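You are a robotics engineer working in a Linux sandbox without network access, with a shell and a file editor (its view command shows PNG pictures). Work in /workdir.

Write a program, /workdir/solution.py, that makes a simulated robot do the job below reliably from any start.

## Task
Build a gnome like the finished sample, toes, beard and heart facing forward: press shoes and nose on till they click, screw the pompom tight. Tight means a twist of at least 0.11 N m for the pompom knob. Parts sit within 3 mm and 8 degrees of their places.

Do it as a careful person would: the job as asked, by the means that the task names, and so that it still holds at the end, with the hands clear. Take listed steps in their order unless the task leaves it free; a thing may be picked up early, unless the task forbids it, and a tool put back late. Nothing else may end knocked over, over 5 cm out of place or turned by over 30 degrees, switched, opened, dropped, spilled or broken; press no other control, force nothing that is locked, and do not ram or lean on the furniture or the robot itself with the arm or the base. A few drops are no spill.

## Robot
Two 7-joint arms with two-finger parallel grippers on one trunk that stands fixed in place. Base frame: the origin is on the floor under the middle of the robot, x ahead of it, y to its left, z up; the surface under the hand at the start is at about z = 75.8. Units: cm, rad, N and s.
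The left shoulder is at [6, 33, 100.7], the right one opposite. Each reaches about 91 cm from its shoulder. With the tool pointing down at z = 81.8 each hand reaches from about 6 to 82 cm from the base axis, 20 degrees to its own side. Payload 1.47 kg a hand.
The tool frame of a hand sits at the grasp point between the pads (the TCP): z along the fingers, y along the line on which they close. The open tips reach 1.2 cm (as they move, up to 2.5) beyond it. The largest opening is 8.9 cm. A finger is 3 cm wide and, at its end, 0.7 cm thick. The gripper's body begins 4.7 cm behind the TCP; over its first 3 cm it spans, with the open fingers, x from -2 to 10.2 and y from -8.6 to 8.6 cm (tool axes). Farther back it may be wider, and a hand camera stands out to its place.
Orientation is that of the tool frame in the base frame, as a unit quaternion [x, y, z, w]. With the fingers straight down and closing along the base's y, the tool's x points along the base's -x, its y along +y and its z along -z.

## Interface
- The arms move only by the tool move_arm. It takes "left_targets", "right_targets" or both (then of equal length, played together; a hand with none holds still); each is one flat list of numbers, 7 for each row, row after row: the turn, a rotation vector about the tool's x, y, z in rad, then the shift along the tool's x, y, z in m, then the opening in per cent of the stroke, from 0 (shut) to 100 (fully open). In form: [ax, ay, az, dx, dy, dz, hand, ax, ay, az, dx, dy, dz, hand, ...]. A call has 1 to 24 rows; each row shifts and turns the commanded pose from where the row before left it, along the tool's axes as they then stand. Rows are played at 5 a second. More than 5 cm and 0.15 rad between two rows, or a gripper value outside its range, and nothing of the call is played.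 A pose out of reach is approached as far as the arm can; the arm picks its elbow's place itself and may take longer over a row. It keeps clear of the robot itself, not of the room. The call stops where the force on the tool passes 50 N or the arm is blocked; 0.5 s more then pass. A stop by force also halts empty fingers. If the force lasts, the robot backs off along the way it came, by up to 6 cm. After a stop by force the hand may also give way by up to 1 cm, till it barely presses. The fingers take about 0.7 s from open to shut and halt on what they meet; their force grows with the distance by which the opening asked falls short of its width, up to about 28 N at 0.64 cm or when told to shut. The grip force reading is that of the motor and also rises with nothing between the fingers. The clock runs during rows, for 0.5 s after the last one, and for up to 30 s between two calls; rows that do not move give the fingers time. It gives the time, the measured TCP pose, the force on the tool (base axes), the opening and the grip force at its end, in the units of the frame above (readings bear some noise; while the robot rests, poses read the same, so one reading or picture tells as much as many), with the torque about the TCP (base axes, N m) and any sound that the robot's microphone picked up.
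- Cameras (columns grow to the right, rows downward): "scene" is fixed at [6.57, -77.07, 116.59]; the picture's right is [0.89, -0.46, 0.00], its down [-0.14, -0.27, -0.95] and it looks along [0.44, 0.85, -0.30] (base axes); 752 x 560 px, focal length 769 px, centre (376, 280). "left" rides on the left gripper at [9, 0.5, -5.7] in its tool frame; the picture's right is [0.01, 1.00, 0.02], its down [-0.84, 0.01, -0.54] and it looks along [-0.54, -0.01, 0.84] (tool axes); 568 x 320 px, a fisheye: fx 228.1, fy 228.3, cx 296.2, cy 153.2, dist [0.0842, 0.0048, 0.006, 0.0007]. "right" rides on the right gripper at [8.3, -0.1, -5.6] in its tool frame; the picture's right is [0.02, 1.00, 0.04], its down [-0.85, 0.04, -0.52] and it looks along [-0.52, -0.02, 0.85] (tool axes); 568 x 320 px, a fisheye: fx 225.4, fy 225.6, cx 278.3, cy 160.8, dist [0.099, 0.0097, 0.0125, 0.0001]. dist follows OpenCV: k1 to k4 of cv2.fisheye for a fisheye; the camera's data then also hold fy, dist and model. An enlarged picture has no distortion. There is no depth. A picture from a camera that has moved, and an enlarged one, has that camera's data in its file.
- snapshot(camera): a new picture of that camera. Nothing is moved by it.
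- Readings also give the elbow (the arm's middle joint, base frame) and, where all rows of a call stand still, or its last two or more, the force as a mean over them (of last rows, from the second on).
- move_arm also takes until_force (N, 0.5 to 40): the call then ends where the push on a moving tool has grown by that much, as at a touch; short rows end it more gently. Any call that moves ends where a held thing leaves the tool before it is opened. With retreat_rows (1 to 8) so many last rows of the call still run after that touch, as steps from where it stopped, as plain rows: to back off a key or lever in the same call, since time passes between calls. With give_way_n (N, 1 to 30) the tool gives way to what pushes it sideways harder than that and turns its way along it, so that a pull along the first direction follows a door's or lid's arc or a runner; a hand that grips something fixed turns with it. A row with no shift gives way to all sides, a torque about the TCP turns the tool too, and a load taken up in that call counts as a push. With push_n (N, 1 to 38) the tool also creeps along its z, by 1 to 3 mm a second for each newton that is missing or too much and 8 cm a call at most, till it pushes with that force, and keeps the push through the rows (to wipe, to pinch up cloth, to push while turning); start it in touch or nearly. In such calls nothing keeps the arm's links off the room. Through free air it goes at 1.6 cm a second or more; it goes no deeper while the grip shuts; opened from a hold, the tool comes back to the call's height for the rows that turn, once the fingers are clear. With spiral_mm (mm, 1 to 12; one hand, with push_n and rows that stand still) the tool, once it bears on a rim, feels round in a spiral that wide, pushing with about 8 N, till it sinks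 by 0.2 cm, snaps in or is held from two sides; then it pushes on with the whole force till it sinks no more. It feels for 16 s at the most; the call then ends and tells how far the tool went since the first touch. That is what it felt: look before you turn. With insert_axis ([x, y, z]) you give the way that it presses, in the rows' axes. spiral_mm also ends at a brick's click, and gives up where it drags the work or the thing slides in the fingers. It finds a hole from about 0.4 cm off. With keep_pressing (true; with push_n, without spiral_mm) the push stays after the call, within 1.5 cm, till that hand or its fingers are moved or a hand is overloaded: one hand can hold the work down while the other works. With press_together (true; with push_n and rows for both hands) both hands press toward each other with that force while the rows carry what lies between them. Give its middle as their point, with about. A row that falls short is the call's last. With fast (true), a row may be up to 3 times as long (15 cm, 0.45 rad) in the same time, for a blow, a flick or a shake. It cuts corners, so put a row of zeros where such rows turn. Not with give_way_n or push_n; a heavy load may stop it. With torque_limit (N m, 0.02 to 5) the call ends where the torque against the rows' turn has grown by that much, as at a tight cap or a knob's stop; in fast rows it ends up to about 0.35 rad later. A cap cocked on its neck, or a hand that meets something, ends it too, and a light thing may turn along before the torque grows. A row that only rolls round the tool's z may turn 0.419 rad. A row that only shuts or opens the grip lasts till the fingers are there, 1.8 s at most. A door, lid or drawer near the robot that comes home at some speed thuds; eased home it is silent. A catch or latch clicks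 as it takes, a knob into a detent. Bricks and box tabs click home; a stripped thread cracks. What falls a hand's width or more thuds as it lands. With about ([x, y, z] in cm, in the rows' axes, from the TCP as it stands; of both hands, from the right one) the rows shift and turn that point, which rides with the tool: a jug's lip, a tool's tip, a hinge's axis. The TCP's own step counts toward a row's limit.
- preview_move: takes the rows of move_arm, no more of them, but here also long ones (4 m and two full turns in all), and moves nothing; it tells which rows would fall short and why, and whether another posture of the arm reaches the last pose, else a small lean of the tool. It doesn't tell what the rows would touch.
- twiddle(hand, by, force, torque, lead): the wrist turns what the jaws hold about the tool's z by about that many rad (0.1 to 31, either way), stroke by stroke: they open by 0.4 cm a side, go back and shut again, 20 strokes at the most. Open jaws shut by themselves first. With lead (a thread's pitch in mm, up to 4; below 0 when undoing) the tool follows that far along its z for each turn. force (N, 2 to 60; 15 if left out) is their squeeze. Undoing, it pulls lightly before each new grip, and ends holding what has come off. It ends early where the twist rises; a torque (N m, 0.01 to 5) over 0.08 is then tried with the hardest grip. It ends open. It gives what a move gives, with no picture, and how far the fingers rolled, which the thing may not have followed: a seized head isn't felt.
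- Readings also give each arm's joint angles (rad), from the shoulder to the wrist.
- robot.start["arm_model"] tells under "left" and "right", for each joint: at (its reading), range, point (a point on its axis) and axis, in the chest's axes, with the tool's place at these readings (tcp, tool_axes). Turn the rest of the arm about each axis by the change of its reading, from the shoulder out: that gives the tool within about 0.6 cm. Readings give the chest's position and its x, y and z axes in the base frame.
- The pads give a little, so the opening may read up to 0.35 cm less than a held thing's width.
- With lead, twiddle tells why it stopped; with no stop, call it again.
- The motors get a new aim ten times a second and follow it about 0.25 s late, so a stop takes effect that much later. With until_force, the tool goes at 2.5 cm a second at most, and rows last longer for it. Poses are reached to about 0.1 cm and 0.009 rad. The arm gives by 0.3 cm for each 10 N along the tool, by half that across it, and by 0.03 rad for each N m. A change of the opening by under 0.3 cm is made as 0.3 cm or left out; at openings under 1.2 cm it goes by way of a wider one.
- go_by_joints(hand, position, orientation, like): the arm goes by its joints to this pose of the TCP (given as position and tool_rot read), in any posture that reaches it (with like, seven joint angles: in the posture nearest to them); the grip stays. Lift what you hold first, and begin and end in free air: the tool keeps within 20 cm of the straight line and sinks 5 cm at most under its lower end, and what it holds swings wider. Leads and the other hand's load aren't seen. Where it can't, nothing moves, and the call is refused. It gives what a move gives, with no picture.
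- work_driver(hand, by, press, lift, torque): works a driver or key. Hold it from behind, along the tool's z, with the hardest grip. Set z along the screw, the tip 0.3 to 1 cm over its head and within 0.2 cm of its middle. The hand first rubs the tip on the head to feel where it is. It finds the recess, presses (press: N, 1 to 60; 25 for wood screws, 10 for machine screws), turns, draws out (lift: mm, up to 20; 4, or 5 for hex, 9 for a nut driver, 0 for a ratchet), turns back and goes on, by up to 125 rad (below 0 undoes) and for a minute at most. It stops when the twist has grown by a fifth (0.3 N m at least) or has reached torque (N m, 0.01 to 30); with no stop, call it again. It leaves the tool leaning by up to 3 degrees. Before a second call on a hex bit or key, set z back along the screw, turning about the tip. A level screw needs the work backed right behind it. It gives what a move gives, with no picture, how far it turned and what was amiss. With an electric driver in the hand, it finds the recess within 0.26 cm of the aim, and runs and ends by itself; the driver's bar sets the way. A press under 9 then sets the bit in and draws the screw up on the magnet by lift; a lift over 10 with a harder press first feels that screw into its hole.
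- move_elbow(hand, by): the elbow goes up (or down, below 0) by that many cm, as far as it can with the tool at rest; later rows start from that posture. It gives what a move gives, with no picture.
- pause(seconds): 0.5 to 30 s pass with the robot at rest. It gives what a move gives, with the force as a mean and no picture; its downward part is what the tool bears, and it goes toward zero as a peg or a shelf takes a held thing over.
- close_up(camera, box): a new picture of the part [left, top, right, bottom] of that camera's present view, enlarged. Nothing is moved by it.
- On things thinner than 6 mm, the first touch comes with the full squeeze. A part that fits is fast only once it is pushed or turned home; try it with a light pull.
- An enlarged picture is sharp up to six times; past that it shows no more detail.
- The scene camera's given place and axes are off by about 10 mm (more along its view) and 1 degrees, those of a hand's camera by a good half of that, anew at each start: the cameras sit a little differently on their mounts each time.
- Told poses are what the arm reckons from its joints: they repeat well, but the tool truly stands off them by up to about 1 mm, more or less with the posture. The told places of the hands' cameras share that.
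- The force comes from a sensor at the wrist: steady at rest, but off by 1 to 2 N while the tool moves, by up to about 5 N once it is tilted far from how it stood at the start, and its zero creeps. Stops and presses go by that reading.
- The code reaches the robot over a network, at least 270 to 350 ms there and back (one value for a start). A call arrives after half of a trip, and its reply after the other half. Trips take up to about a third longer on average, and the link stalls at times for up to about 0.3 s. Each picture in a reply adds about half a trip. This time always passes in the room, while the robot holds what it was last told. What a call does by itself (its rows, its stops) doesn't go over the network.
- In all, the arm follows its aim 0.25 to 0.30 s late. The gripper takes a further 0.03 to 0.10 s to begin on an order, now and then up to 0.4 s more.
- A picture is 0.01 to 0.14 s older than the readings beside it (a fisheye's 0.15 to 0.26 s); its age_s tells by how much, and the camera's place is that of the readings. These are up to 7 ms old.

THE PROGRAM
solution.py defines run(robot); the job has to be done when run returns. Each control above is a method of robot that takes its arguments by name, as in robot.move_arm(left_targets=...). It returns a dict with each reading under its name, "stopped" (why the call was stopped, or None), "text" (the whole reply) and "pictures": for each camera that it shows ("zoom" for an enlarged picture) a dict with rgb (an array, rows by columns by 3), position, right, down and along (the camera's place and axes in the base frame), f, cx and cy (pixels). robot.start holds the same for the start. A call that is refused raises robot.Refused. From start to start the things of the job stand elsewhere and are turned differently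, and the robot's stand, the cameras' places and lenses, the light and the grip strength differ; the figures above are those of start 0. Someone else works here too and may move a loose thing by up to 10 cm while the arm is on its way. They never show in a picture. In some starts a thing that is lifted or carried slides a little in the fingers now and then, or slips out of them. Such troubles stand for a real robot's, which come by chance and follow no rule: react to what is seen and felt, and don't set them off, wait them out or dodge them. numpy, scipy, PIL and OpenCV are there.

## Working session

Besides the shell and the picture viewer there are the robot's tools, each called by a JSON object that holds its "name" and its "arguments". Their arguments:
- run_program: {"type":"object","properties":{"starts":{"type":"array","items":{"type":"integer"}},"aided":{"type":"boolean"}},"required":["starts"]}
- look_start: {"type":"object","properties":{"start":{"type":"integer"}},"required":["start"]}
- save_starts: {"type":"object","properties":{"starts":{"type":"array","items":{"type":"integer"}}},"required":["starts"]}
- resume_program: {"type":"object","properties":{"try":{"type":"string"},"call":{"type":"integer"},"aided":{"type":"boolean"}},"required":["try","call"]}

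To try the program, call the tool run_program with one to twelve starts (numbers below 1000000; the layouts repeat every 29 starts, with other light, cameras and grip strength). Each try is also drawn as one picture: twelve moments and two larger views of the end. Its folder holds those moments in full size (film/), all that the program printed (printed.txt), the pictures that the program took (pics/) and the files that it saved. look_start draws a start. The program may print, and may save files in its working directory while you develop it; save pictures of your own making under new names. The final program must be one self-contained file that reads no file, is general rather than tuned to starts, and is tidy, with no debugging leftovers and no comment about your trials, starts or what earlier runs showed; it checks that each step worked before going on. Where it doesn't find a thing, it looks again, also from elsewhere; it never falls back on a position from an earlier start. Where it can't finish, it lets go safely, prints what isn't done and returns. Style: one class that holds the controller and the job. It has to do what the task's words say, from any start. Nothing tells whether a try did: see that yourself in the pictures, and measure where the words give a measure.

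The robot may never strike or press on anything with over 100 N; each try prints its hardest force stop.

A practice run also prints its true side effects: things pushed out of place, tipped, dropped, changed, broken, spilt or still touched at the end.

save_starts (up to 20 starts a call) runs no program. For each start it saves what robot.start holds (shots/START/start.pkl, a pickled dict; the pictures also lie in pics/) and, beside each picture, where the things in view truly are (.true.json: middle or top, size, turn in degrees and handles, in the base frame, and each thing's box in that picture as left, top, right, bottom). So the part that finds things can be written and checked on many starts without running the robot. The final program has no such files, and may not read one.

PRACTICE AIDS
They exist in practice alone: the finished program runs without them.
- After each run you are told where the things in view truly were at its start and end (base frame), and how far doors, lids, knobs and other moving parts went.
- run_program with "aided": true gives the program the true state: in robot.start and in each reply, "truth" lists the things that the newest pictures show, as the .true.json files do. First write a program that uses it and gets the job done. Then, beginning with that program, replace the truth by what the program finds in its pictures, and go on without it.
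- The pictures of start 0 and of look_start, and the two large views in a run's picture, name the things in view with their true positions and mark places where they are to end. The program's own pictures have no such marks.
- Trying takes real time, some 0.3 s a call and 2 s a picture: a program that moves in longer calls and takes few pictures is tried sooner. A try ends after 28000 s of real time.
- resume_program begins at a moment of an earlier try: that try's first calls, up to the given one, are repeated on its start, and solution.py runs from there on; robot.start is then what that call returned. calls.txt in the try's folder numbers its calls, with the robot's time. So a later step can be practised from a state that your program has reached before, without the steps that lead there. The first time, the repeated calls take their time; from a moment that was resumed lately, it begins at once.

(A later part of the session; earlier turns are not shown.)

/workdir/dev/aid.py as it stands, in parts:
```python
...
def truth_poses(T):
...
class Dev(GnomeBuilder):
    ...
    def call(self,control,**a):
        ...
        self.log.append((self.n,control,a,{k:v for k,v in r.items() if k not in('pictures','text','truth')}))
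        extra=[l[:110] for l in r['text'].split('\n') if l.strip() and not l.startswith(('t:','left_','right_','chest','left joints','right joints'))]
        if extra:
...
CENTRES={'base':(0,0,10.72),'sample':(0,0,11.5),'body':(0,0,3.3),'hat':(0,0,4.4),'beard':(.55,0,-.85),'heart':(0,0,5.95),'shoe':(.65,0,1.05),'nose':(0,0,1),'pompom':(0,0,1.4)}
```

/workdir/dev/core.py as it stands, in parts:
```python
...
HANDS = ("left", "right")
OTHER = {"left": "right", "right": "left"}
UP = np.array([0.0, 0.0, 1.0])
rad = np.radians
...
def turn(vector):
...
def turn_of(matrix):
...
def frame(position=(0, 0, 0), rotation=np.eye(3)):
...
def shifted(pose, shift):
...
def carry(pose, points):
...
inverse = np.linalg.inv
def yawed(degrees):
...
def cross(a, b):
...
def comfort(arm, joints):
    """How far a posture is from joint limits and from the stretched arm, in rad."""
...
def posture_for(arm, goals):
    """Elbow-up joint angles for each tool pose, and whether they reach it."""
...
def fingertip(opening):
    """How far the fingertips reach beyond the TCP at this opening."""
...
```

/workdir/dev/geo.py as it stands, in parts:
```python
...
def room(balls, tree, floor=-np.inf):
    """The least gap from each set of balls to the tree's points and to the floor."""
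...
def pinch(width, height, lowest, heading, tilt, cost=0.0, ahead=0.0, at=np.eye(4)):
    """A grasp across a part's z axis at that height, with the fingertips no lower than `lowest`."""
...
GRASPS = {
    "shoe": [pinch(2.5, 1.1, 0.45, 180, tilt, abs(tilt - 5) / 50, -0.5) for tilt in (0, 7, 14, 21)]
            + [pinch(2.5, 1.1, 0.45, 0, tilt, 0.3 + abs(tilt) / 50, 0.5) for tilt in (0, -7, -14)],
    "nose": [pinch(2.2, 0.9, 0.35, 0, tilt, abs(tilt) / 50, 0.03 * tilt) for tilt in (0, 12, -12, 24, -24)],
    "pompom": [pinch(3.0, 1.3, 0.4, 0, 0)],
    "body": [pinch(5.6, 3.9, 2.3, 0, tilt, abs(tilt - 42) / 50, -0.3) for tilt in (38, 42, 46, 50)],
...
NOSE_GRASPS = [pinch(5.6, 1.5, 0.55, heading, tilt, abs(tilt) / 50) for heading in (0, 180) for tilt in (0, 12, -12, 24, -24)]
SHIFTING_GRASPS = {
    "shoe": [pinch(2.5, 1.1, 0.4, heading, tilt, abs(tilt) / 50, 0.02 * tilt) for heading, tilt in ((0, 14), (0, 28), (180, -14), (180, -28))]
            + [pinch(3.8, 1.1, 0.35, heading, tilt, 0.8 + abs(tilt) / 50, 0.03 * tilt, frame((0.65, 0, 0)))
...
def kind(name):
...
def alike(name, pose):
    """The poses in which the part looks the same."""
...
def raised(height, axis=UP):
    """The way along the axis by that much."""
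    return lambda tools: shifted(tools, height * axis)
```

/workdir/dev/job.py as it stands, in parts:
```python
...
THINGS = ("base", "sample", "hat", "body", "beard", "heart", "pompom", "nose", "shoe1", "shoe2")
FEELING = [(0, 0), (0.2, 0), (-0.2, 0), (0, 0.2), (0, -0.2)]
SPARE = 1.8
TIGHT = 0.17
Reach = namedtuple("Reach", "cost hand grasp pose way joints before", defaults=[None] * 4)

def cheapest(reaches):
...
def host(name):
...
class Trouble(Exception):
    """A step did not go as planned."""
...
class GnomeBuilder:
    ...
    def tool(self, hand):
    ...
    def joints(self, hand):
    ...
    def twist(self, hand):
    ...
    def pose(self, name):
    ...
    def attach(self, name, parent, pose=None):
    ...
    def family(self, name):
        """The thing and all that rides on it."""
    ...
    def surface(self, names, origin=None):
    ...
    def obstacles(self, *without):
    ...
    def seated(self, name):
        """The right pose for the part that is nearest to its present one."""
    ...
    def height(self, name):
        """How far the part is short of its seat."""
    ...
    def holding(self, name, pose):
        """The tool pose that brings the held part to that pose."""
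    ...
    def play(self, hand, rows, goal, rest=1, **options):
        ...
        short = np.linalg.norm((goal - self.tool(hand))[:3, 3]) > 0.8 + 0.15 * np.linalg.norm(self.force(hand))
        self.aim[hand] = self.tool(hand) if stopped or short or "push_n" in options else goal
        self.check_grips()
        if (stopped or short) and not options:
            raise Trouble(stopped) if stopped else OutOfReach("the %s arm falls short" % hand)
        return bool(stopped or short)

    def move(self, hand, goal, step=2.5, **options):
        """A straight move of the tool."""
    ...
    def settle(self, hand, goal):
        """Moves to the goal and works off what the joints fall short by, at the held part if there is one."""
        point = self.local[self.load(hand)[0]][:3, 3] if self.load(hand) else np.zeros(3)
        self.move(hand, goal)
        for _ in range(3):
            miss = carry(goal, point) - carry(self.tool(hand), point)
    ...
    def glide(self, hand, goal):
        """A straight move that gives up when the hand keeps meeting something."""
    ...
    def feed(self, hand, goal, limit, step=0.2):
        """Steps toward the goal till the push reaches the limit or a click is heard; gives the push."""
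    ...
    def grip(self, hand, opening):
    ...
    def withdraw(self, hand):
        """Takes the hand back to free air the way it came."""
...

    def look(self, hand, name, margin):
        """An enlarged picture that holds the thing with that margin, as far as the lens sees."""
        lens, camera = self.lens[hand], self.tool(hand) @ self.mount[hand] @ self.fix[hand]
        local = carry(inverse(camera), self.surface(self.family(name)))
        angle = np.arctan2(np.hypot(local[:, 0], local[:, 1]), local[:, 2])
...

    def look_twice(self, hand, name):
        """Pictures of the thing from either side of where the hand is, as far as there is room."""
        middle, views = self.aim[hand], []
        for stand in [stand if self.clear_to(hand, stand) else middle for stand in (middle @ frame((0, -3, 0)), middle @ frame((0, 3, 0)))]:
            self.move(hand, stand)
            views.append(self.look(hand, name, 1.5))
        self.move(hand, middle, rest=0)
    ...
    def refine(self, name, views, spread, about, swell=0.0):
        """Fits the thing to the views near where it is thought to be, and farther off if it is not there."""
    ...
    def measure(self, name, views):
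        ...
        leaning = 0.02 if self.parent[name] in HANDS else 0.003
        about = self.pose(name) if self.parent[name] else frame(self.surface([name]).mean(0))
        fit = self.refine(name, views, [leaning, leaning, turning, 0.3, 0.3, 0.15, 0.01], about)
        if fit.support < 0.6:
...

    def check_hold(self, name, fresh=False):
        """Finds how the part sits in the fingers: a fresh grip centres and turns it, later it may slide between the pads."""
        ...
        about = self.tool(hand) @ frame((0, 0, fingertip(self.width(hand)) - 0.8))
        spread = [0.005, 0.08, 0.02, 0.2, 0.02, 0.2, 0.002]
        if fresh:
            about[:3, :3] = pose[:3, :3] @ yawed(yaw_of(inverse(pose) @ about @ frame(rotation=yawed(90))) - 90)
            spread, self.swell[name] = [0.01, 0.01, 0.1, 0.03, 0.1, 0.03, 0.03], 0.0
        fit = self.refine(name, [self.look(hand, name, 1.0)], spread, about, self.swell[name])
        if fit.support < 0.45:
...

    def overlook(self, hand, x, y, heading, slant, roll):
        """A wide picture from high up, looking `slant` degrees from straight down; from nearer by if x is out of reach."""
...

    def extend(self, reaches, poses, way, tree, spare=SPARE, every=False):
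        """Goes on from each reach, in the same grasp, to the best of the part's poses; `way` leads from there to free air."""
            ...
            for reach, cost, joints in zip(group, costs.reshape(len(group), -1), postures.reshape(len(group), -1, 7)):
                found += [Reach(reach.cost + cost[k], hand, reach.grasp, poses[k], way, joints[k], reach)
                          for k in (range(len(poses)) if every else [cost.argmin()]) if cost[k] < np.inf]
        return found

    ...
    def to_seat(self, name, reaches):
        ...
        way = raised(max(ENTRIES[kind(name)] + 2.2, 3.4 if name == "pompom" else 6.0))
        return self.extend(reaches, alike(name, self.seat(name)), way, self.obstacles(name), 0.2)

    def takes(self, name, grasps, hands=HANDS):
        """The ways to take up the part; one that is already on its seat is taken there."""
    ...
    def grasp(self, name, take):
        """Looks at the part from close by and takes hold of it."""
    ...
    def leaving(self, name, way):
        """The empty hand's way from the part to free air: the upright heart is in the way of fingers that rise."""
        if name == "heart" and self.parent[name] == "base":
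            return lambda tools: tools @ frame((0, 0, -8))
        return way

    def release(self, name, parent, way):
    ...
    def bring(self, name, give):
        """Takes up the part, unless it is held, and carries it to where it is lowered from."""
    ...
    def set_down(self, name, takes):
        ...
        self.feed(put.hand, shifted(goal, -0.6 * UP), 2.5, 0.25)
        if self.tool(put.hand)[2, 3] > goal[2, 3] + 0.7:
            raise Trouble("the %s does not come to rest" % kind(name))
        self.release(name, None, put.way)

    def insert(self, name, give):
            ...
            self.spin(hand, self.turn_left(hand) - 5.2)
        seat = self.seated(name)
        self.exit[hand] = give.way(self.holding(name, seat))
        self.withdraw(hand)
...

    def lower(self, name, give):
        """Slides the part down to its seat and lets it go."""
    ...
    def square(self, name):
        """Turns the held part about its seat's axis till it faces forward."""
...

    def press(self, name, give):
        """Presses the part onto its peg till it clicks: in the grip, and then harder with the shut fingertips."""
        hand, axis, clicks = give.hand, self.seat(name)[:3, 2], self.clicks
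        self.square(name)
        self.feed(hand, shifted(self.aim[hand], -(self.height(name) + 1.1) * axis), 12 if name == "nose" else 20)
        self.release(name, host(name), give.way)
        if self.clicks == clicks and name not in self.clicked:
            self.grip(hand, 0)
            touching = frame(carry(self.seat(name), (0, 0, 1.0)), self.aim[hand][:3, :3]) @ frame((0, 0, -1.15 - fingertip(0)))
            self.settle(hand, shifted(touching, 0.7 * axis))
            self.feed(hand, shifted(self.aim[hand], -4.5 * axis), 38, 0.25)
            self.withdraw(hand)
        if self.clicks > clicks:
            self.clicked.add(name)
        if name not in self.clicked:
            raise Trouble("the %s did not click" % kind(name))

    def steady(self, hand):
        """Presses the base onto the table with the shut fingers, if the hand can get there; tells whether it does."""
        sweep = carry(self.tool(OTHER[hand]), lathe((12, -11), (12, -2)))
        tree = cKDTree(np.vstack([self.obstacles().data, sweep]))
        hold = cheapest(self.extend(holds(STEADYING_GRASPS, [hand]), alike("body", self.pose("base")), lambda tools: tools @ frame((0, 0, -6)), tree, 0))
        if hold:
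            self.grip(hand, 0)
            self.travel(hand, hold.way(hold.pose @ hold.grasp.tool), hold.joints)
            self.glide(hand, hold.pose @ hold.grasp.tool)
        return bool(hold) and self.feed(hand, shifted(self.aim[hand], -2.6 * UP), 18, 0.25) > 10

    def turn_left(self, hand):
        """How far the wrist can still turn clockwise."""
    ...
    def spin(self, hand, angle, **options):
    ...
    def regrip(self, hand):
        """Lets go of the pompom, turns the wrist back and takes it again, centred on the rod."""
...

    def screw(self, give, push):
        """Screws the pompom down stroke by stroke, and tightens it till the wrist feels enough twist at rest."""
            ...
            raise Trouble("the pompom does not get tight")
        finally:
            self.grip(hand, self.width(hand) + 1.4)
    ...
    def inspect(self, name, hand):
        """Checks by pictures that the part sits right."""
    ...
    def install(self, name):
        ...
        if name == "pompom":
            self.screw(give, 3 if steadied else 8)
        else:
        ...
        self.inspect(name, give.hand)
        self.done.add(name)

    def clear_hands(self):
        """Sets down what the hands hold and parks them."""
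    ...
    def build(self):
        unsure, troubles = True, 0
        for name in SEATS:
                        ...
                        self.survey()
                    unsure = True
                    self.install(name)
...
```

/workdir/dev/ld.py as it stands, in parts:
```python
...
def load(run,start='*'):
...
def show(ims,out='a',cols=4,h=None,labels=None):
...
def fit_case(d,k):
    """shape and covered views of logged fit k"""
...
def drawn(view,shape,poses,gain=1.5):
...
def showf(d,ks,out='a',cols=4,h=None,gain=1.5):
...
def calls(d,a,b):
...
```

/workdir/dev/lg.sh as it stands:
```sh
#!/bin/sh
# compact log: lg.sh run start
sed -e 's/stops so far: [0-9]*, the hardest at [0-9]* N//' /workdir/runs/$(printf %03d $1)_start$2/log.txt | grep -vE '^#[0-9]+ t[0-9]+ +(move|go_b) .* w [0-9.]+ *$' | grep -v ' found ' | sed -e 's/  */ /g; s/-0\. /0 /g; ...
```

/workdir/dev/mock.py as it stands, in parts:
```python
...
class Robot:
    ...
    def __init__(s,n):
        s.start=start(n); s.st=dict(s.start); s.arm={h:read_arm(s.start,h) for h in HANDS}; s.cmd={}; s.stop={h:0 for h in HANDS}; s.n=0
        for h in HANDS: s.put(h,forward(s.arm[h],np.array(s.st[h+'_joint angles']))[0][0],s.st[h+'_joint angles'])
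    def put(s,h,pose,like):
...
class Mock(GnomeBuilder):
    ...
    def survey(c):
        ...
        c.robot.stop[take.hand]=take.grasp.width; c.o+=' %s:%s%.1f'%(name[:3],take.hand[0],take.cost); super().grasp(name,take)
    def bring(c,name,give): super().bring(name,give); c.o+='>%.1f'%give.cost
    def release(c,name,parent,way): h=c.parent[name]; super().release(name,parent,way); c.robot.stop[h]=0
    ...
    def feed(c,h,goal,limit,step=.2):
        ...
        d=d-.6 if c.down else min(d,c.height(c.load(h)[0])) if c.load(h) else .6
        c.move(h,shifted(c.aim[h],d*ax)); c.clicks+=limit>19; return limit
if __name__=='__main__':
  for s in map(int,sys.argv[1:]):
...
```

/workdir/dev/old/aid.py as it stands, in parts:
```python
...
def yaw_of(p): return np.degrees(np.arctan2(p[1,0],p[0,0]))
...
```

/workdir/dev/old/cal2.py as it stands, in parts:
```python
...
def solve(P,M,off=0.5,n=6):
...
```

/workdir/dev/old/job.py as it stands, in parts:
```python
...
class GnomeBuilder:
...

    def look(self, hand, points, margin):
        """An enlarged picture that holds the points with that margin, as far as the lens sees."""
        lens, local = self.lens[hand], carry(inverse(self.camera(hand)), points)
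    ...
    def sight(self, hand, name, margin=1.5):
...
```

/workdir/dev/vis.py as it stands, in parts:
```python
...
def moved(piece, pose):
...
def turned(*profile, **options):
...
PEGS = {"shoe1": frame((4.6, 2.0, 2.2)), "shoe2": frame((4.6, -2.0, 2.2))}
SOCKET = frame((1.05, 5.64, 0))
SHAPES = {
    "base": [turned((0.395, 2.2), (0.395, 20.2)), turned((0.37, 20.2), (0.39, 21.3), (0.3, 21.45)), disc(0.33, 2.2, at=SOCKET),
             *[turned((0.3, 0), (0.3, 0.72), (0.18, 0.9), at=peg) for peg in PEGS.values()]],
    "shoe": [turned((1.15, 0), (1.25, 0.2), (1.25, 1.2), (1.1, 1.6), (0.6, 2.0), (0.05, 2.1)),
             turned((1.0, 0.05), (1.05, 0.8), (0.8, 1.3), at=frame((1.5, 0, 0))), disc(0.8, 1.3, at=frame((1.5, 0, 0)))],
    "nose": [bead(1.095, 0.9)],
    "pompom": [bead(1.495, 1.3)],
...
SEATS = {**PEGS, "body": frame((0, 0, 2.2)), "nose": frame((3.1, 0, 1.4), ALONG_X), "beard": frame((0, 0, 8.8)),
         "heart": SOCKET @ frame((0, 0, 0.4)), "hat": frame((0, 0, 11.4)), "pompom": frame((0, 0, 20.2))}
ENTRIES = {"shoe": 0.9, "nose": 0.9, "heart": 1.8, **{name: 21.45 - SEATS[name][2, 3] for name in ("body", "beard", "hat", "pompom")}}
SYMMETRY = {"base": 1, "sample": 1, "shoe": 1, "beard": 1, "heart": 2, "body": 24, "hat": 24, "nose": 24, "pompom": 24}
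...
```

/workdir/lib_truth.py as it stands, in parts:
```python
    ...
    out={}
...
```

View /workdir/pics/a.png

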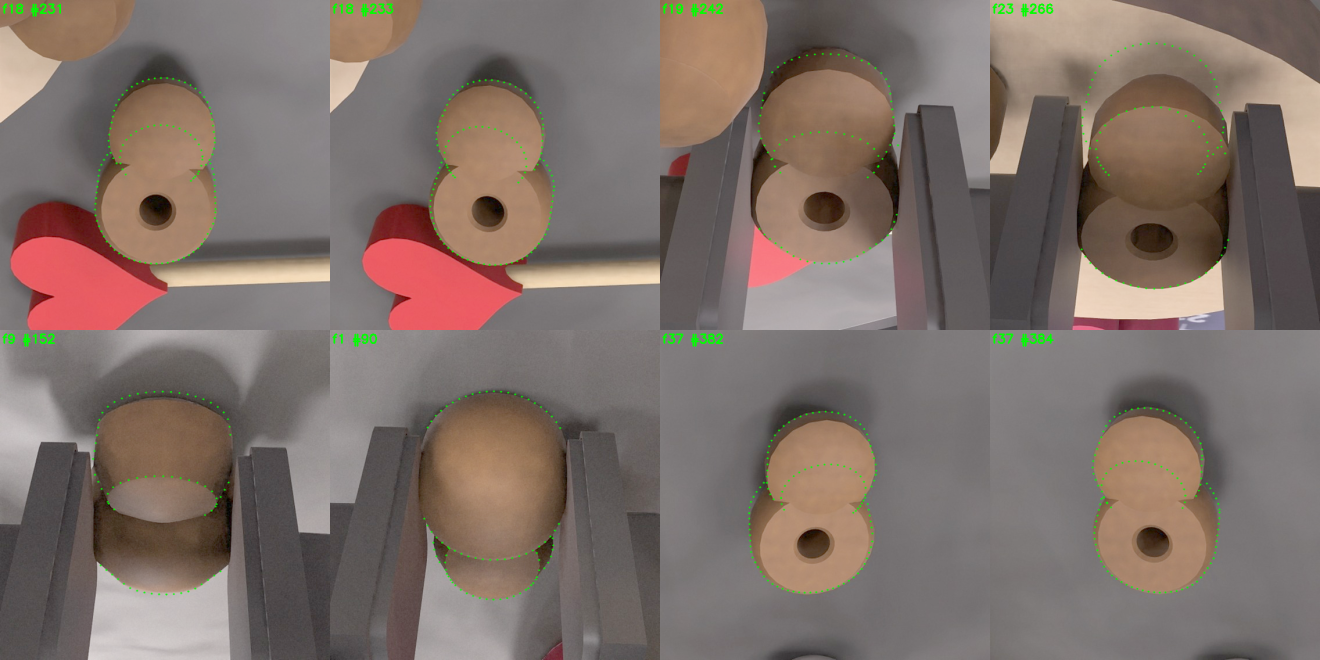

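```bash
cd /workdir/dev
cat > t_shape.py <<'EOF'
exec(open('/workdir/dev/ld.py').read())
def shape_fit(make,x0,sd,cases,rounds=4):
    x=np.array(x0,float); sd=np.array(sd,float); poses=[c[0] for c in cases]
    for it in range(rounds):
        A=np.diag(1/sd**2); b=(np.array(x0)-x)/sd**2; sups=[]
        shape=make(x); alts=[make(x+0.02*e) for e in np.eye(len(x))]
        for k,(p0,views,spread) in enumerate(cases):
            f=fit_pose(shape,poses[k],views,spread); poses[k]=P=f.pose; sups.append(f.support); J=[];R=[];W=[]
            for v in views:
                eye=v.pose[:3,3]; pcs=[moved(q,P) for q in shape]
                for i,q in enumerate(pcs):
                    pts,nrm=seen_outline(v._replace(covers=list(v.covers)+pcs[:i]+pcs[i+1:]),[q],0.05)
                    if not len(pts): continue
                    s=edge_strength(v,pts,nrm,0.2); st=np.linspace(-.2,.2,41)
                    pk=np.pad((s[:,1:-1]>=s[:,:-2])&(s[:,1:-1]>s[:,2:]),((0,0),(1,1)))
                    j=(pk*s/(s+15)*np.exp(-.5*(st/.12)**2)).argmax(1); top=s[np.arange(len(s)),j]
                    sup=lambda piece:(carry(P,piece.points)@nrm.T).max(0)
                    J.append(np.c_[np.array([(sup(a[i])-sup(shape[i]))/.02 for a in alts]).T,cross(pts-P[:3,3],nrm)@P[:3,:3],nrm@P[:3,:3]]); R.append(st[j]); W.append(50*top**2/(top**2+8**2)/(1+(st[j]/(.1 if it<2 else .05))**2)**2)
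            J,R,W=np.vstack(J),np.concatenate(R),np.concatenate(W); n=len(x)
            H=J.T*W@J; g=J.T@(W*R); H[n:,n:]+=np.diag(1/np.array(spread[:6])**2)
            K=H[:n,n:]@np.linalg.inv(H[n:,n:]); A+=H[:n,:n]-K@H[n:,:n]; b+=g[:n]-K@g[n:]
        x=x+np.linalg.solve(A,b); print('sup %.3f'%np.mean(sups),x.round(2))
    print('sd',np.sqrt(np.diag(np.linalg.inv(A))).round(2)); return x,poses
if __name__=='__main__':
    def make(x): return [turned((x[0],0),(x[1],x[2]),(x[3],x[4]),(x[5],x[6]),(x[7],x[8]),(.02,x[9])),turned((x[10],x[11]),(x[12],x[13]),(x[14],x[15]),at=frame((x[16],0,0))),disc(x[14],x[15],at=frame((x[16],0,0)))]
    cases=[]
    for s,groups in {0:[(11,12),(31,32),(41,42),(40,),(48,),(35,),(45,),(17,)],1:[(0,1),(8,9),(7,),(4,)],3:[(0,1),(8,9),(7,),(17,),(4,),(12,)]}.items():
        d=load(11,s)
        for g in groups:
            for k in g:
                f,_,v=fit_case(d,k); one=len(v)==1
                cases.append((f['fit'][0],v,[.01 if one else .003,.02 if one else .003,.05,.1,.1,.05,.001]))
    d=load(11,1)
    for k in (18,37):
        f,_,v=fit_case(d,k); P=f['fit'][0].copy(); P[2,3]=75.3; P=P@frame((0.6,0,1.95),turn([0,rad(24),0])@turn([np.pi,0,0]))
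        print(k,P[:3,3])
    x,poses=shape_fit(make,[1.2,1.25,.3,1.25,1.0,1.08,1.6,.6,2.0,2.1,.95,.1,1.05,.8,.8,1.3,1.5],[.1,.05,.15,.05,.2,.1,.1,.1,.1,.02,.1,.1,.05,.2,.1,.1,.05],cases,6)
    show([drawn(cases[k][1][0],make(x),[poses[k]],1.8) for k in (0,1,3,8,12,14,15,22)],h=330)
EOF
OMP_NUM_THREADS=1 python t_shape.py
```

```text
18 [ 44.85 -10.21  77.25]
37 [44.96  1.55 77.25]
sup 0.923 [1.19 1.25 0.31 1.24 1.05 1.09 1.59 0.65 1.97 2.1  1.   0.14 1.04 0.8  0.8  1.3  1.49]
sup 0.960 [1.19 1.26 0.29 1.24 1.09 1.09 1.59 0.68 1.96 2.1  1.02 0.16 1.04 0.8  0.8  1.3  1.48]
sup 0.960 [1.19 1.25 0.27 1.24 1.09 1.09 1.59 0.68 1.95 2.1  1.03 0.17 1.04 0.8  0.8  1.3  1.48]
sup 0.961 [1.18 1.25 0.26 1.24 1.1  1.09 1.6  0.68 1.95 2.1  1.03 0.17 1.05 0.79 0.8  1.3  1.48]
sup 0.960 [1.18 1.25 0.26 1.24 1.1  1.09 1.6  0.69 1.95 2.1  1.04 0.18 1.05 0.78 0.8  1.3  1.48]
sup 0.961 [1.18 1.25 0.25 1.24 1.1  1.09 1.6  0.69 1.95 2.1  1.04 0.18 1.05 0.78 0.8  1.3  1.48]
sd [0.01 0.01 0.08 0.01 0.06 0.02 0.02 0.03 0.02 0.02 0.01 0.02 0.01 0.03 0.   0.01 0.01]
```

View /workdir/pics/a.png

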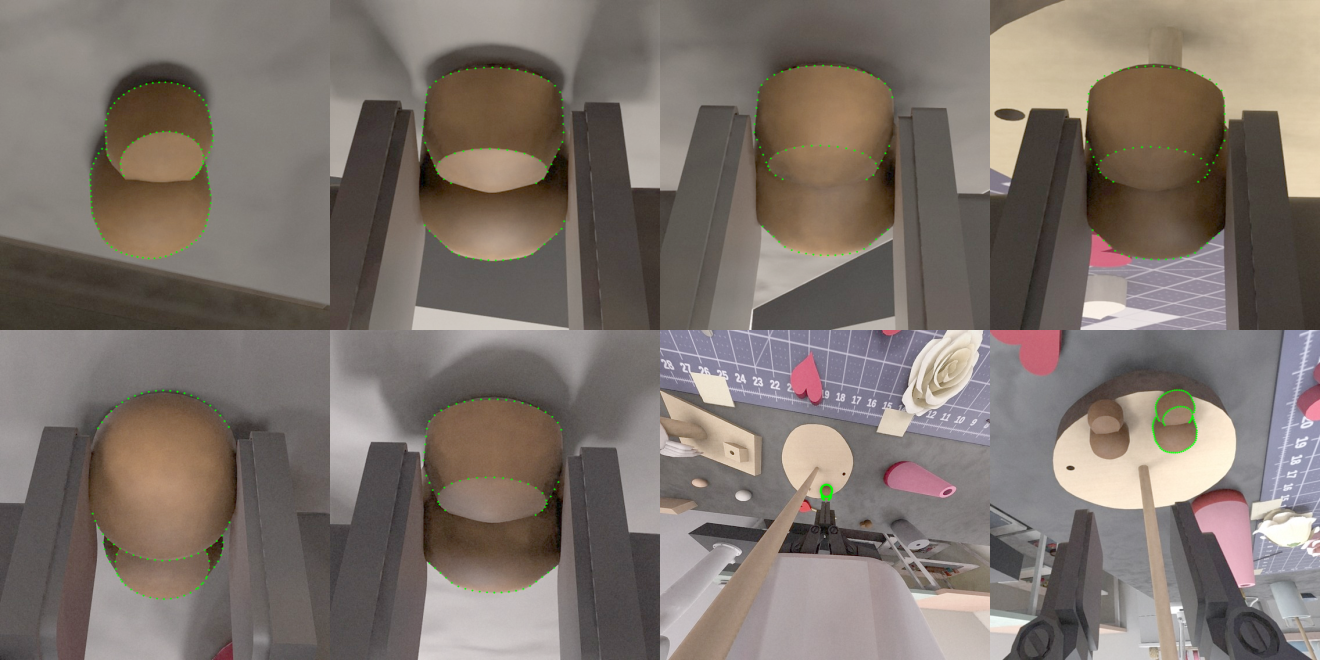

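```bash
cd /workdir/dev; python - <<'EOF'
s=open('vis.py').read()
a=s.index('    "shoe": [turned'); b=s.index('    "nose": [bead')
s=s[:a]+'''    "shoe": [turned((1.16, 0), (1.25, 0.2), (1.25, 1.1), (1.09, 1.6), (0.69, 1.95), (0.02, 2.1)),
             turned((0.9, 0), (1.04, 0.19), (1.05, 0.8), (0.8, 1.3), at=TOE), disc(0.8, 1.3, at=TOE)],
'''+s[b:]
s=s.replace('SHAPES = {','TOE = frame((1.49, 0, 0))\nSHAPES = {')
open('vis.py','w').write(s)
EOF
cat > t_shape2.py <<'EOF'
__name__='x'
exec(open('/workdir/dev/t_shape.py').read())
D={s:load(11,s) for s in (0,1,3)}
def make(x): return [turned((x[0],2.2),(x[0],20.2)),turned((.37,20.2),(.39,x[1]-.15),(.3,x[1])),disc(x[2],2.2,at=frame((x[3],x[4],0))),*[turned((x[5],0),(x[5],x[6]),(x[7],x[8]),at=frame((x[9],y,2.2))) for y in (2,-2)]]
cases=[]
for s,ks in {0:[13,33,1,21],1:[2],3:[2]}.items():
    for k in ks:
        f,_,v=fit_case(D[s],k); cases.append((f['fit'][0],v,[.003,.003,.03,.2,.2,.1,.001]))
x,poses=shape_fit(make,[.395,21.45,.33,1.05,5.64,.3,.72,.18,.9,4.6],[.05,.1,.05,.1,.1,.05,.1,.1,.1,.1],cases,3)
ims=[drawn(v,make(x),[poses[k]],1.3) for k in (0,4) for v in cases[k][1]]
for s,k in ((3,61),(3,63),(3,64),(0,77),(0,79),(0,80)):
    f,sh,vs=fit_case(D[s],k); ims+=[drawn(v,sh,[f['fit'][0]],1.3) for v in vs]
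show(ims,h=330)
EOF
OMP_NUM_THREADS=1 python t_shape2.py
```

```text
sup 0.851 [ 0.39 21.42  0.32  1.04  5.62  0.3   0.73  0.2   0.89  4.59]
sup 0.858 [ 0.39 21.41  0.31  1.04  5.6   0.29  0.74  0.21  0.89  4.59]
sup 0.860 [ 0.39 21.41  0.3   1.04  5.6   0.3   0.74  0.21  0.91  4.58]
sd [0.   0.04 0.01 0.02 0.01 0.01 0.05 0.06 0.08 0.01]
```

View /workdir/pics/a.png

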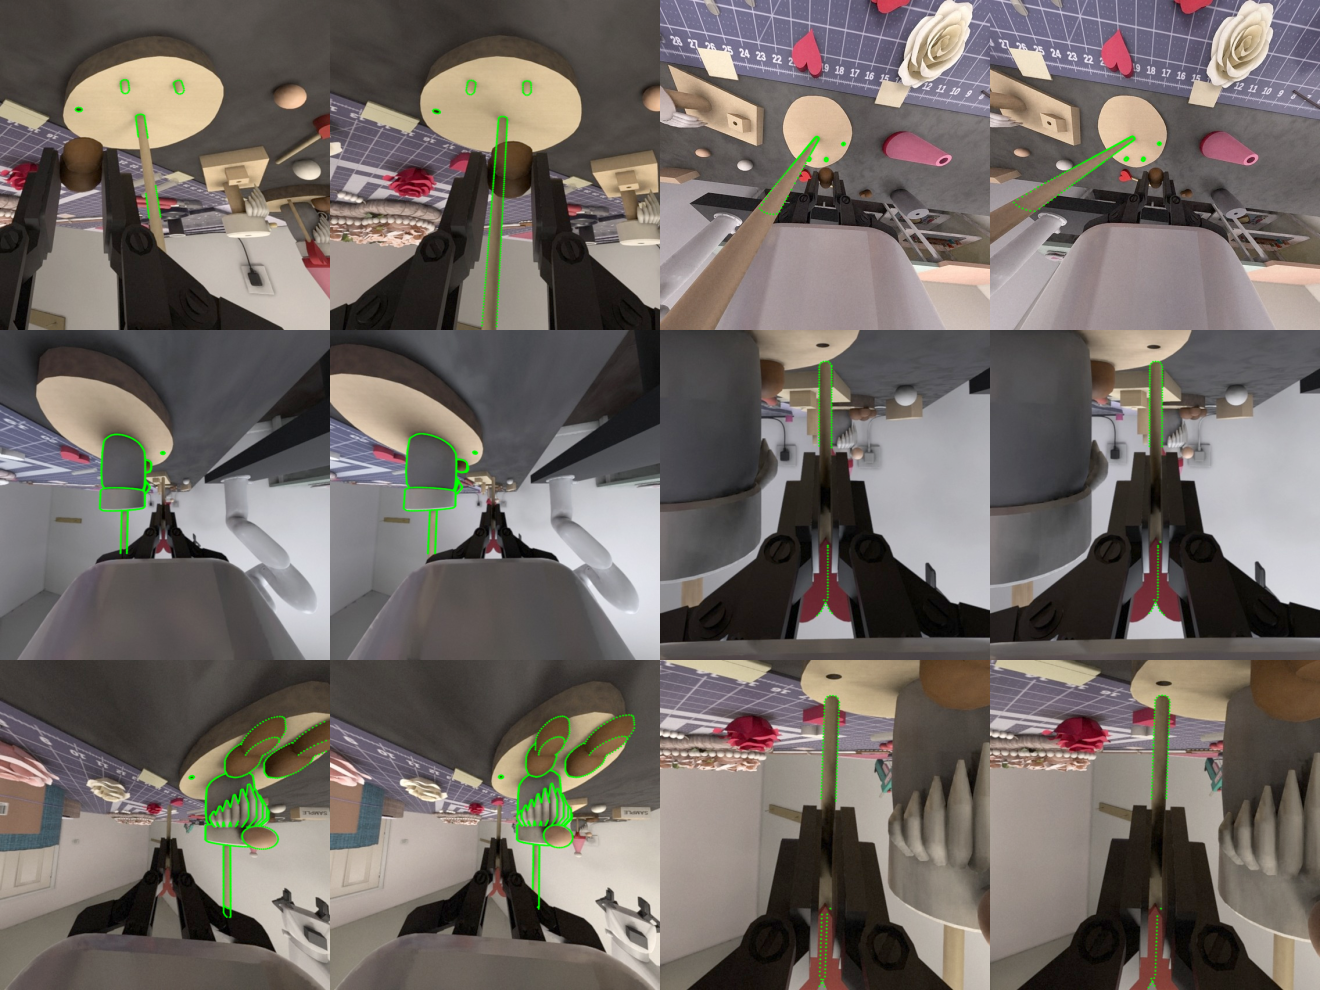

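```bash
cd /workdir/dev; cp job.py old/job_run11.py; python - <<'EOF'
import re
def sub(f,a,b,n=1):
    s=open(f).read(); assert s.count(a)>=1,(f,a); assert n!=1 or s.count(a)==1,(f,a,s.count(a)); open(f,'w').write(s.replace(a,b))
def between(f,a,b,new):
    s=open(f).read(); i=s.index(a); j=s.index(b,i); open(f,'w').write(s[:i]+new+s[j:])
open('ed.py','w').write('''def sub(f,a,b,n=1):
    s=open(f).read(); assert s.count(a)>=1,(f,a); assert n!=1 or s.count(a)==1,(f,a,s.count(a)); open(f,'w').write(s.replace(a,b))
def between(f,a,b,new):
    s=open(f).read(); i=s.index(a); j=s.index(b,i) if b else len(s); open(f,'w').write(s[:i]+new+s[j:])
''')
sub('vis.py','SOCKET = frame((1.05, 5.64, 0))','SOCKET = frame((1.02, 5.6, 0))')
sub('vis.py','disc(0.33, 2.2, at=SOCKET)','disc(0.31, 2.2, at=SOCKET)')
sub('vis.py','(0.39, 21.3), (0.3, 21.45))','(0.39, 21.25), (0.3, 21.4))')
sub('vis.py','SOCKET @ frame((0, 0, 0.4))','SOCKET @ frame((0, 0, 0.65))')
sub('vis.py','"heart": 1.8, **{name: 21.45 -','"heart": 1.55, **{name: 21.4 -')
between('geo.py','    "shoe": [pinch(2.5, 1.1, 0.45, 180','    "pompom": [pinch(3.0, 1.3, 0.4, 0, 0)]','''    "shoe": [pinch(2.5, 1.1, 0.3, 180, tilt, abs(tilt - 5) / 40, 0.005 * tilt - 0.1) for tilt in (0, 7, 14, 21)]
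            + [pinch(2.5, 1.1, 0.3, 0, tilt, 0.5 + abs(tilt) / 40, 0.1) for tilt in (0, -7, -14)],
    "nose": [pinch(2.2, 0.9, 0.3, 0, tilt, abs(tilt) / 40, 0.03 * tilt) for tilt in (0, 12, -12, 24, -24)],
''')
sub('geo.py','SHIFTING_GRASPS = {\n    "shoe": [pinch(2.5, 1.1, 0.4,','''SQUEEZING_GRASPS = [pinch(7.9, 1.4, 0.4, heading, tilt, abs(tilt) / 50, at=frame((1.2, 0, 0))) for heading in (90, 270) for tilt in (0, 12, -12, 24, -24)]
SHIFTING_GRASPS = {\n    "shoe": [pinch(2.5, 1.1, 0.3,''')
sub('geo.py','''    return lambda tools: shifted(tools, height * axis)
''','''    return lambda tools: shifted(tools, height * axis)

def backed(length):
    """The way back along the fingers by that much."""
    return lambda tools: tools @ frame((0, 0, -length))
''')
J='job.py'
sub(J,'FEELING = [(0, 0), (0.2, 0), (-0.2, 0), (0, 0.2), (0, -0.2)]','FEELING = [yawed(137.5 * k) @ (0.095 * k ** 0.5, 0, 0) for k in range(14)]')
sub(J,'''        self.aim[hand] = self.tool(hand) if stopped or short or "push_n" in options else goal
''','''        self.aim[hand] = self.tool(hand) if stopped or short or "push_n" in options else goal
        if stopped:
            self.aim[OTHER[hand]] = self.tool(OTHER[hand])
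''')
sub(J,'''        self.move(hand, goal)
        for _ in range(3):''','''        self.glide(hand, goal)
        for _ in range(3):''')
sub(J,'''    def look(self, hand, name, margin):
        """An enlarged picture that holds the thing with that margin, as far as the lens sees."""''','''    def look(self, hand, points, margin):
        """An enlarged picture that holds the points with that margin, as far as the lens sees."""''')
sub(J,'local = carry(inverse(camera), self.surface(self.family(name)))','local = carry(inverse(camera), points)')
sub(J,'views.append(self.look(hand, name, 1.5))','views.append(self.look(hand, points, 1.5))')
sub(J,'''    def look_twice(self, hand, name):
        """Pictures of the thing from either side of where the hand is, as far as there is room."""
        middle, views = self.aim[hand], []
''','''    def look_twice(self, hand, name):
        """Pictures of the thing from either side of where the hand is, as far as there is room."""
        middle, points, views = self.aim[hand], self.surface(self.family(name)), []
        depth = carry(inverse(middle), points)[:, 2]
        points = points[depth > min(-2, np.median(depth))]
''')
sub(J,'''    def check_hold(self, name, fresh=False):''','''    def check_hold(self, name, fresh=False, views=()):''')
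sub(J,'''        spread = [0.005, 0.08, 0.02, 0.2, 0.02, 0.2, 0.002]
''','''        spread = [0.03, 0.08, 0.08, 0.2, 0.02, 0.2, 0.002]
''')
sub(J,'fit = self.refine(name, [self.look(hand, name, 1.0)], spread','fit = self.refine(name, [self.look(hand, self.surface(self.family(name)), 1.0), *views], spread')
sub(J,'''    def overlook(self''','''    def sight(self, name):
        """Places the held part and the mouth of its seat against each other by a close picture of both."""
        mouth = self.seat(name) @ frame((0, 0, ENTRIES[kind(name)]))
        view = self.look(self.parent[name], mouth[None, :3, 3], 2.2)
        self.check_hold(name, views=[view])
        fit = self.refine(host(name), [view], [0.001, 0.001, 0.001, 0.08, 0.08, 0.03, 0.01], mouth)
        if fit.support > 0.6:
            self.attach(host(name), self.parent[host(name)], fit.pose)

    def overlook(self''')
sub(J,'''        about = self.pose(name) if self.parent[name] else frame(self.surface([name]).mean(0))
''','''        if name == "base":
            self.attach(name, None, frame(self.pose(name)[:3, 3], yawed(yaw_of(self.pose(name)))))
        about = self.pose(name) if self.parent[name] else frame(self.surface([name]).mean(0))
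''')
sub(J,', spare=SPARE, every=False):',', spare=SPARE):')
between(J,'                found += [Reach(reach.cost + cost[k]','        return found','''                k = cost.argmin()
                if cost[k] < np.inf:
                    found.append(Reach(reach.cost + cost[k], hand, reach.grasp, poses[k], way, joints[k], reach))
''')
sub(J,'''        return self.extend(reaches, alike(name, self.seat(name)), way, self.obstacles(name), 0.2)
''','''        tree = self.obstacles(name)
        gives = self.extend(reaches, alike(name, self.seat(name)), way, tree, 0.2)
        return [give for give in gives if name != "heart" or self.extend([give], give.pose[None], OFF_HEART, tree, 0.8)]
''')
sub(J,'''        if name == "heart" and self.parent[name] == "base":
            return lambda tools: tools @ frame((0, 0, -8))
        return way
''','''        return OFF_HEART if name == "heart" and self.parent[name] == "base" else way
''')
sub(J,'TIGHT = 0.17\n','TIGHT, TIGHT_ENOUGH = 0.18, 0.14\nOFF_HEART = backed(4.5)\n')
sub(J,'''        if self.tool(put.hand)[2, 3] > goal[2, 3] + 0.7:
            raise Trouble("the %s does not come to rest" % kind(name))
        self.release(name, None, put.way)
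''','''        early = self.tool(put.hand)[2, 3] > goal[2, 3] + 0.7
        if early and name == "beard":
            raise Trouble("the beard does not go on its stand")
        self.release(name, None, put.way)
        if early:
            raise Trouble("the %s does not lie as it should" % kind(name))
''')
between(J,'        seat = self.seated(name)\n        self.exit[hand] = give.way','    def lower(','''        self.exit[hand] = give.way(self.holding(name, self.seated(name)))
        self.withdraw(hand)
        self.glide(hand, self.holding(name, self.seated(name) @ frame((entry + 0.8) * UP)))
        self.sight(name)
        seat = self.seated(name)
        for aside in FEELING:
            if np.linalg.norm(turn_of((self.local[name] @ give.grasp.tool)[:3, :3])[:2]) > 0.25:
                raise Trouble("the %s has tipped in the fingers" % kind(name))
            self.settle(hand, self.holding(name, seat @ frame(aside + (entry + 0.3) * UP)))
            self.feed(hand, shifted(self.aim[hand], -0.95 * seat[:3, 2]), 2.5)
            if self.height(name) < entry - 0.3:
                return
            self.move(hand, shifted(self.aim[hand], 0.8 * seat[:3, 2]))
            self.check_hold(name)
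        raise Trouble("the %s does not go on" % kind(name))

''')
between(J,'    def press(self','    def steady(','''    def press(self, name, give):
        """Presses the part onto its peg till it clicks: in the grip, and then harder with the shut fingertips."""
        hand, axis, clicks = give.hand, self.seat(name)[:3, 2], self.clicks
        borne = BORNE * self.state[OTHER[hand] + "_grasp_force"] if name == "nose" else 38
        self.square(name)
        self.feed(hand, shifted(self.aim[hand], -(self.height(name) + 1.1) * axis), min(borne - 3, 18))
        self.release(name, host(name), give.way)
        if self.clicks == clicks and name not in self.clicked:
            self.grip(hand, 0)
            touching = frame(carry(self.seat(name), (0, 0, 1.0)), self.aim[hand][:3, :3]) @ frame((0, 0, -1.15 - fingertip(0)))
            self.settle(hand, shifted(touching, 0.5 * axis))
            self.feed(hand, shifted(self.aim[hand], -(1 + borne / 9) * axis), borne)
            self.withdraw(hand)
        if self.clicks > clicks:
            self.clicked.add(name)

    def squeeze(self):
        """Presses the nose home between the jaws, with the beard back on its stand; gives the hand that did it."""
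        self.clear_hands()
        take, clicks = cheapest(self.takes("beard", SQUEEZING_GRASPS)), self.clicks
        if not take:
            raise Trouble("no hand gets round the beard and the nose")
        self.grasp("beard", take)
        if self.clicks > clicks:
            self.clicked.add("nose")
        self.release("beard", None, take.way)
        return take.hand

''')
sub(J,'TIGHT, TIGHT_ENOUGH','BORNE = 0.6\nTIGHT, TIGHT_ENOUGH')
sub(J,'''        return bool(hold) and self.feed(hand, shifted(self.aim[hand], -2.6 * UP), 18, 0.25) > 10
''','''        return bool(hold) and self.bear_down(hand)

    def bear_down(self, hand):
        return self.feed(hand, shifted(self.aim[hand], -2.6 * UP), 17, 0.3) > 10
''')
between(J,'    def screw(self','        finally:','''    def screw(self, give, steadied):
        """Screws the pompom down stroke by stroke, and tightens it till the wrist feels enough twist at rest."""
        hand, zero, push = give.hand, self.twist(give.hand), 3 if steadied else 8
        self.attach("pompom", "base")
        try:
            for _ in range(14):
                if self.turn_left(hand) < 2:
                    self.regrip(hand)
                if self.spin(hand, self.turn_left(hand) - 0.9, rest=0, push_n=push, torque_limit=0.08):
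                    if steadied:
                        self.bear_down(OTHER[hand])
                    twists = [0]
                    while len(twists) < 13 and twists[-1] < TIGHT:
                        self.spin(hand, 0.07, rest=2, push_n=push)
                        twists.append(self.twist(hand) - zero)
                    if twists[-1] >= TIGHT or sorted(twists)[-3] > TIGHT_ENOUGH:
                        return
            raise Trouble("the pompom does not get tight")
''')
between(J,'            self.screw(give, 3 if steadied','        self.done.add(name)','''            self.screw(give, steadied)
        else:
            (self.press if name in CLICKING else self.lower)(name, give)
        hand = self.squeeze() if name == "nose" and name not in self.clicked else give.hand
        if name in CLICKING - self.clicked:
            raise Trouble("the %s did not click" % kind(name))
        self.inspect(name, hand)
''')
sub(J,'FEELING = [','CLICKING = {"shoe1", "shoe2", "nose"}\nFEELING = [')
sub(J,'unsure, troubles = True, 0','unsure = True')
sub('aid.py',"not l.startswith(('t:',","not l.startswith(('stops so far','t:',")
sub('mock.py',"c.clicks+=limit>19","c.clicks+=limit==18")
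sub('mock.py',"    def bring(c,name","    def squeeze(c): c.o+=' SQ'; c.clicked.add('nose'); return super().squeeze()\n    def bring(c,name")
sub('mock.py',"s.st=dict(s.start);","s.st=dict(s.start,left_grasp_force=25,right_grasp_force=25);")
EOF
export OMP_NUM_THREADS=1; (python mock.py 0 3 9 16 > /tmp/m1 2>&1 & python mock.py 10 25 1 2 > /tmp/m2 2>&1; wait); cat /tmp/m1 /tmp/m2 | cut -c1-420
```

```text
0 sho:r0.4>0.9 sho:r0.5>1.6 bod:r0.0>0.1 bea:l0.0>0.0 nos:r0.0>0.0' SQ [>-0.4] bea:l0.0 bea:l0.0>0.0' hea:l0.3>1.1'''' hat:l0.0>1.0 pom:l0.0>0.0 steady 307 calls 19s
3 sho:r0.4>0.9 sho:l0.4>0.9 bod:r0.0>0.1 bea:r0.4'>0.0 nos:l0.0>0.0 SQ [>-0.2] bea:l0.0 bea:l0.0>0.1' hea:r1.5>2.3'' hat:r0.0>1.0 pom:r0.0>0.0 steady 322 calls 17s
9 sho:l0.4>0.9 sho:l0.4>0.8 bod:r0.0>0.1 bea:r0.8>0.0 nos:l0.0>0.0 SQ [>0.0] bea:l0.0 bea:l0.0>0.1' hea:l4.2'>5.4'' hat:r0.0>1.0 pom:r0.7>0.7 steady 325 calls 15s
16 sho:r0.6>1.0 [ sho:r1.2>1.7] sho:l0.4>0.8 bod:r0.0>0.1 bea:l0.0>0.0 nos:r0.0>0.0 SQ [>-0.1] bea:l0.0 bea:r0.2>0.2' hea:r0.5>1.3'' hat:r0.1>1.0 pom:r0.0>0.0 steady 332 calls 24s
10 sho:r1.0>2.3'' [ sho:r2.0>3.4] sho:r0.3>1.5'' bod:r0.0>0.2 [ nos:r0.5>0.0] bea:l0.0>0.0 nos:r0.0>0.0 SQ [>0.9] bea:l0.0 bea:r0.2>0.3' [ hea:l0.4>0.9] hea:l0.3>1.1'' [ hat:r0.0>1.0] hat:l0.5>1.2'' [ pom:r0.0>20.0] [ pom:r0.0>20.0] [ pom:r0.0>20.0] [ pom:r0.0>20.0] [ pom:r0.0>20.0] [ pom:r0.0>20.0] <not done: pompom> 486 calls 78s
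25 sho:r0.4>0.9 sho:r0.4>0.8 bod:r0.0>0.1 bea:r0.0>0.0 nos:l0.1>0.0 SQ [>0.2] bea:l0.0 bea:l0.0>0.1' [ hea:r0.4>0.8] hea:r0.3>1.1'' hat:r0.0>1.0 pom:r0.0>0.1 steady 343 calls 18s
1 sho:r1.2>2.6 sho:r0.4>0.9 bod:r0.0>0.1 bea:r0.1'>0.0 nos:l0.0>0.0 SQ [>-0.0] bea:r0.0 bea:l0.0>0.1' hea:l1.1>2.9'' hat:r0.0>1.0 pom:l0.0>0.0 steady' 315 calls 15s
2 sho:l2.6>3.1 [ sho:l1.1>2.8] sho:l0.5>0.9 bod:r0.0>0.1 bea:l0.0>0.0 nos:r0.1>0.0 SQ [>-0.1] bea:r0.0 bea:l0.0>0.1' hea:r0.3>1.1'' hat:r0.5>1.1 pom:r0.0>0.0 steady 357 calls 22s
```

```bash
cd /workdir/dev; export OMP_NUM_THREADS=1; cat > /tmp/t10.py <<'EOF'
__name__='x'
exec(open('/workdir/dev/mock.py').read())
rows={}
for s in range(29):
    P=truth_poses(things(s))
    for n,p in P.items(): rows.setdefault(kind(n),[]).append([*carry(p,CENTRES.get(kind(n),(0,0,0)))[:2],yaw_of(p)])
for n,r in rows.items():
    r=np.array(r); print(n,len(r),'x',np.percentile(r[:,0],[0,10,50,90,100]).round(),'y',np.percentile(r[:,1],[0,10,50,90,100]).round())
print(np.array(rows['base']).round().astype(int).tolist())
print(np.sort(np.array(rows['beard'])[:,2]%360).round())
c=Mock(Robot(10)); c.s=10; c.survey()
print(c.pose('base')[:3,3],c.table)
for h in HANDS:
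  for dx in (0,2,4):
    for z in (20.2,22,23.6):
        T=shifted(alike('pompom',c.pose('base'))@GRASPS['pompom'][0].tool,(-dx,0,z)); q,ok=posture_for(c.arm[h],T); print(h,dx,z,ok.sum(),comfort(c.arm[h],q).max().round(2),q[0].round(2))
print(c.arm['left'].low,c.arm['left'].high)
EOF
python /tmp/t10.py
```

```text
base 29 x [38. 42. 52. 63. 68.] y [-28. -15.  -5.   4.   7.]
body 29 x [28. 38. 48. 62. 71.] y [-42. -41. -26. -10.   5.]
beard 29 x [41. 44. 54. 68. 77.] y [ 8.  9. 18. 26. 34.]
hat 29 x [32. 36. 50. 65. 69.] y [-47. -37. -27. -14.  10.]
heart 29 x [25. 36. 46. 60. 63.] y [-18.  -8.   7.  18.  30.]
shoe 58 x [27. 32. 43. 59. 77.] y [-46. -28. -10.  18.  30.]
nose 29 x [30. 35. 43. 58. 61.] y [-48. -36. -10.  19.  31.]
pompom 29 x [29. 33. 44. 58. 72.] y [-38. -26. -13.  20.  26.]
sample 26 x [40. 43. 52. 66. 76.] y [22. 23. 33. 46. 48.]
sign 26 x [27. 32. 40. 59. 64.] y [18. 26. 30. 41. 45.]
stand 27 x [42. 45. 55. 65. 72.] y [ 6.  7. 15. 24. 31.]
[[55, -3, -126], [55, -9, -171], [42, -13, -175], [52, 0, 87], [39, -28, 171], [53, -4, -174], [45, -20, -168], [51, 4, 176], [64, -5, 153], [58, -3, -162], [68, 6, -78], [68, -11, 90], [56, -4, 8], [60, 1, 176], [46, -14, 164], [57, -1, 34], [48, 3, 165], [54, -7, 159], [38, -10, -172], [40, -8, 118], [49, 7, -90], [44, -9, 23], [63, -1, 159], [50, -1, 85], [48, -12, 156], [52, -14, 159], [52, -18, 171], [50, -6, 166], [57, 6, -154]]
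[134. 155. 161. 161. 162. 162. 163. 166. 168. 172. 173. 173. 173. 175. 176. 177. 184. 186. 192. 193. 193. 195. 195. 197. 204. 206. 207. 207. 211.]
[67.7  6.3 76.6] 76.6
left 0 20.2 24 0.31 [ 0.41  0.85 -0.    0.71 -0.    1.59  2.19]
left 0 22 24 0.1 [ 0.41  0.94 -0.    0.49 -0.    1.71  2.19]
left 0 23.6 0 -0.09 [ 0.41  1.01 -0.    0.31  0.    1.81  2.19]
left 2 20.2 24 0.55 [ 0.42  0.7  -0.    0.95 -0.    1.48  2.2 ]
left 2 22 24 0.47 [ 0.42  0.73 -0.    0.87 -0.    1.55  2.2 ]
left 2 23.6 24 0.37 [ 0.42  0.76 -0.    0.77 -0.    1.62  2.2 ]
left 4 20.2 24 0.72 [ 0.43  0.6  -0.    1.12 -0.    1.42  2.21]
left 4 22 24 0.65 [ 0.43  0.61 -0.    1.05 -0.    1.48  2.21]
left 4 23.6 24 0.58 [ 0.43  0.63 -0.    0.98 -0.    1.53  2.21]
right 0 20.2 0 0.3 [ 0.57  0.88 -0.    0.7   0.    1.51 -1.21]
right 0 22 0 0.35 [ 0.57  0.83 -0.    0.75  0.    1.49 -1.21]
right 0 23.6 0 0.35 [ 0.57  0.81 -0.    0.75  0.    1.5  -1.21]
right 2 20.2 0 0.26 [ 0.58  0.9  -0.    0.66  0.    1.56 -1.2 ]
right 2 22 0 0.34 [ 0.58  0.83 -0.    0.74  0.    1.53 -1.2 ]
right 2 23.6 0 0.35 [ 0.58  0.8  -0.    0.75  0.    1.53 -1.2 ]
right 4 20.2 0 -0.16 [ 0.6   1.12 -0.    0.24  0.    1.77 -1.18]
right 4 22 0 0.23 [ 0.6   0.88 -0.    0.63  0.    1.61 -1.18]
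right 4 23.6 0 0.27 [ 0.6   0.84 -0.    0.67  0.    1.61 -1.18]
[-3.05 -2.02 -3.05 -0.05 -3.05 -1.66 -3.05] [3.05 2.06 3.05 3.16 3.05 3.11 3.05]
```

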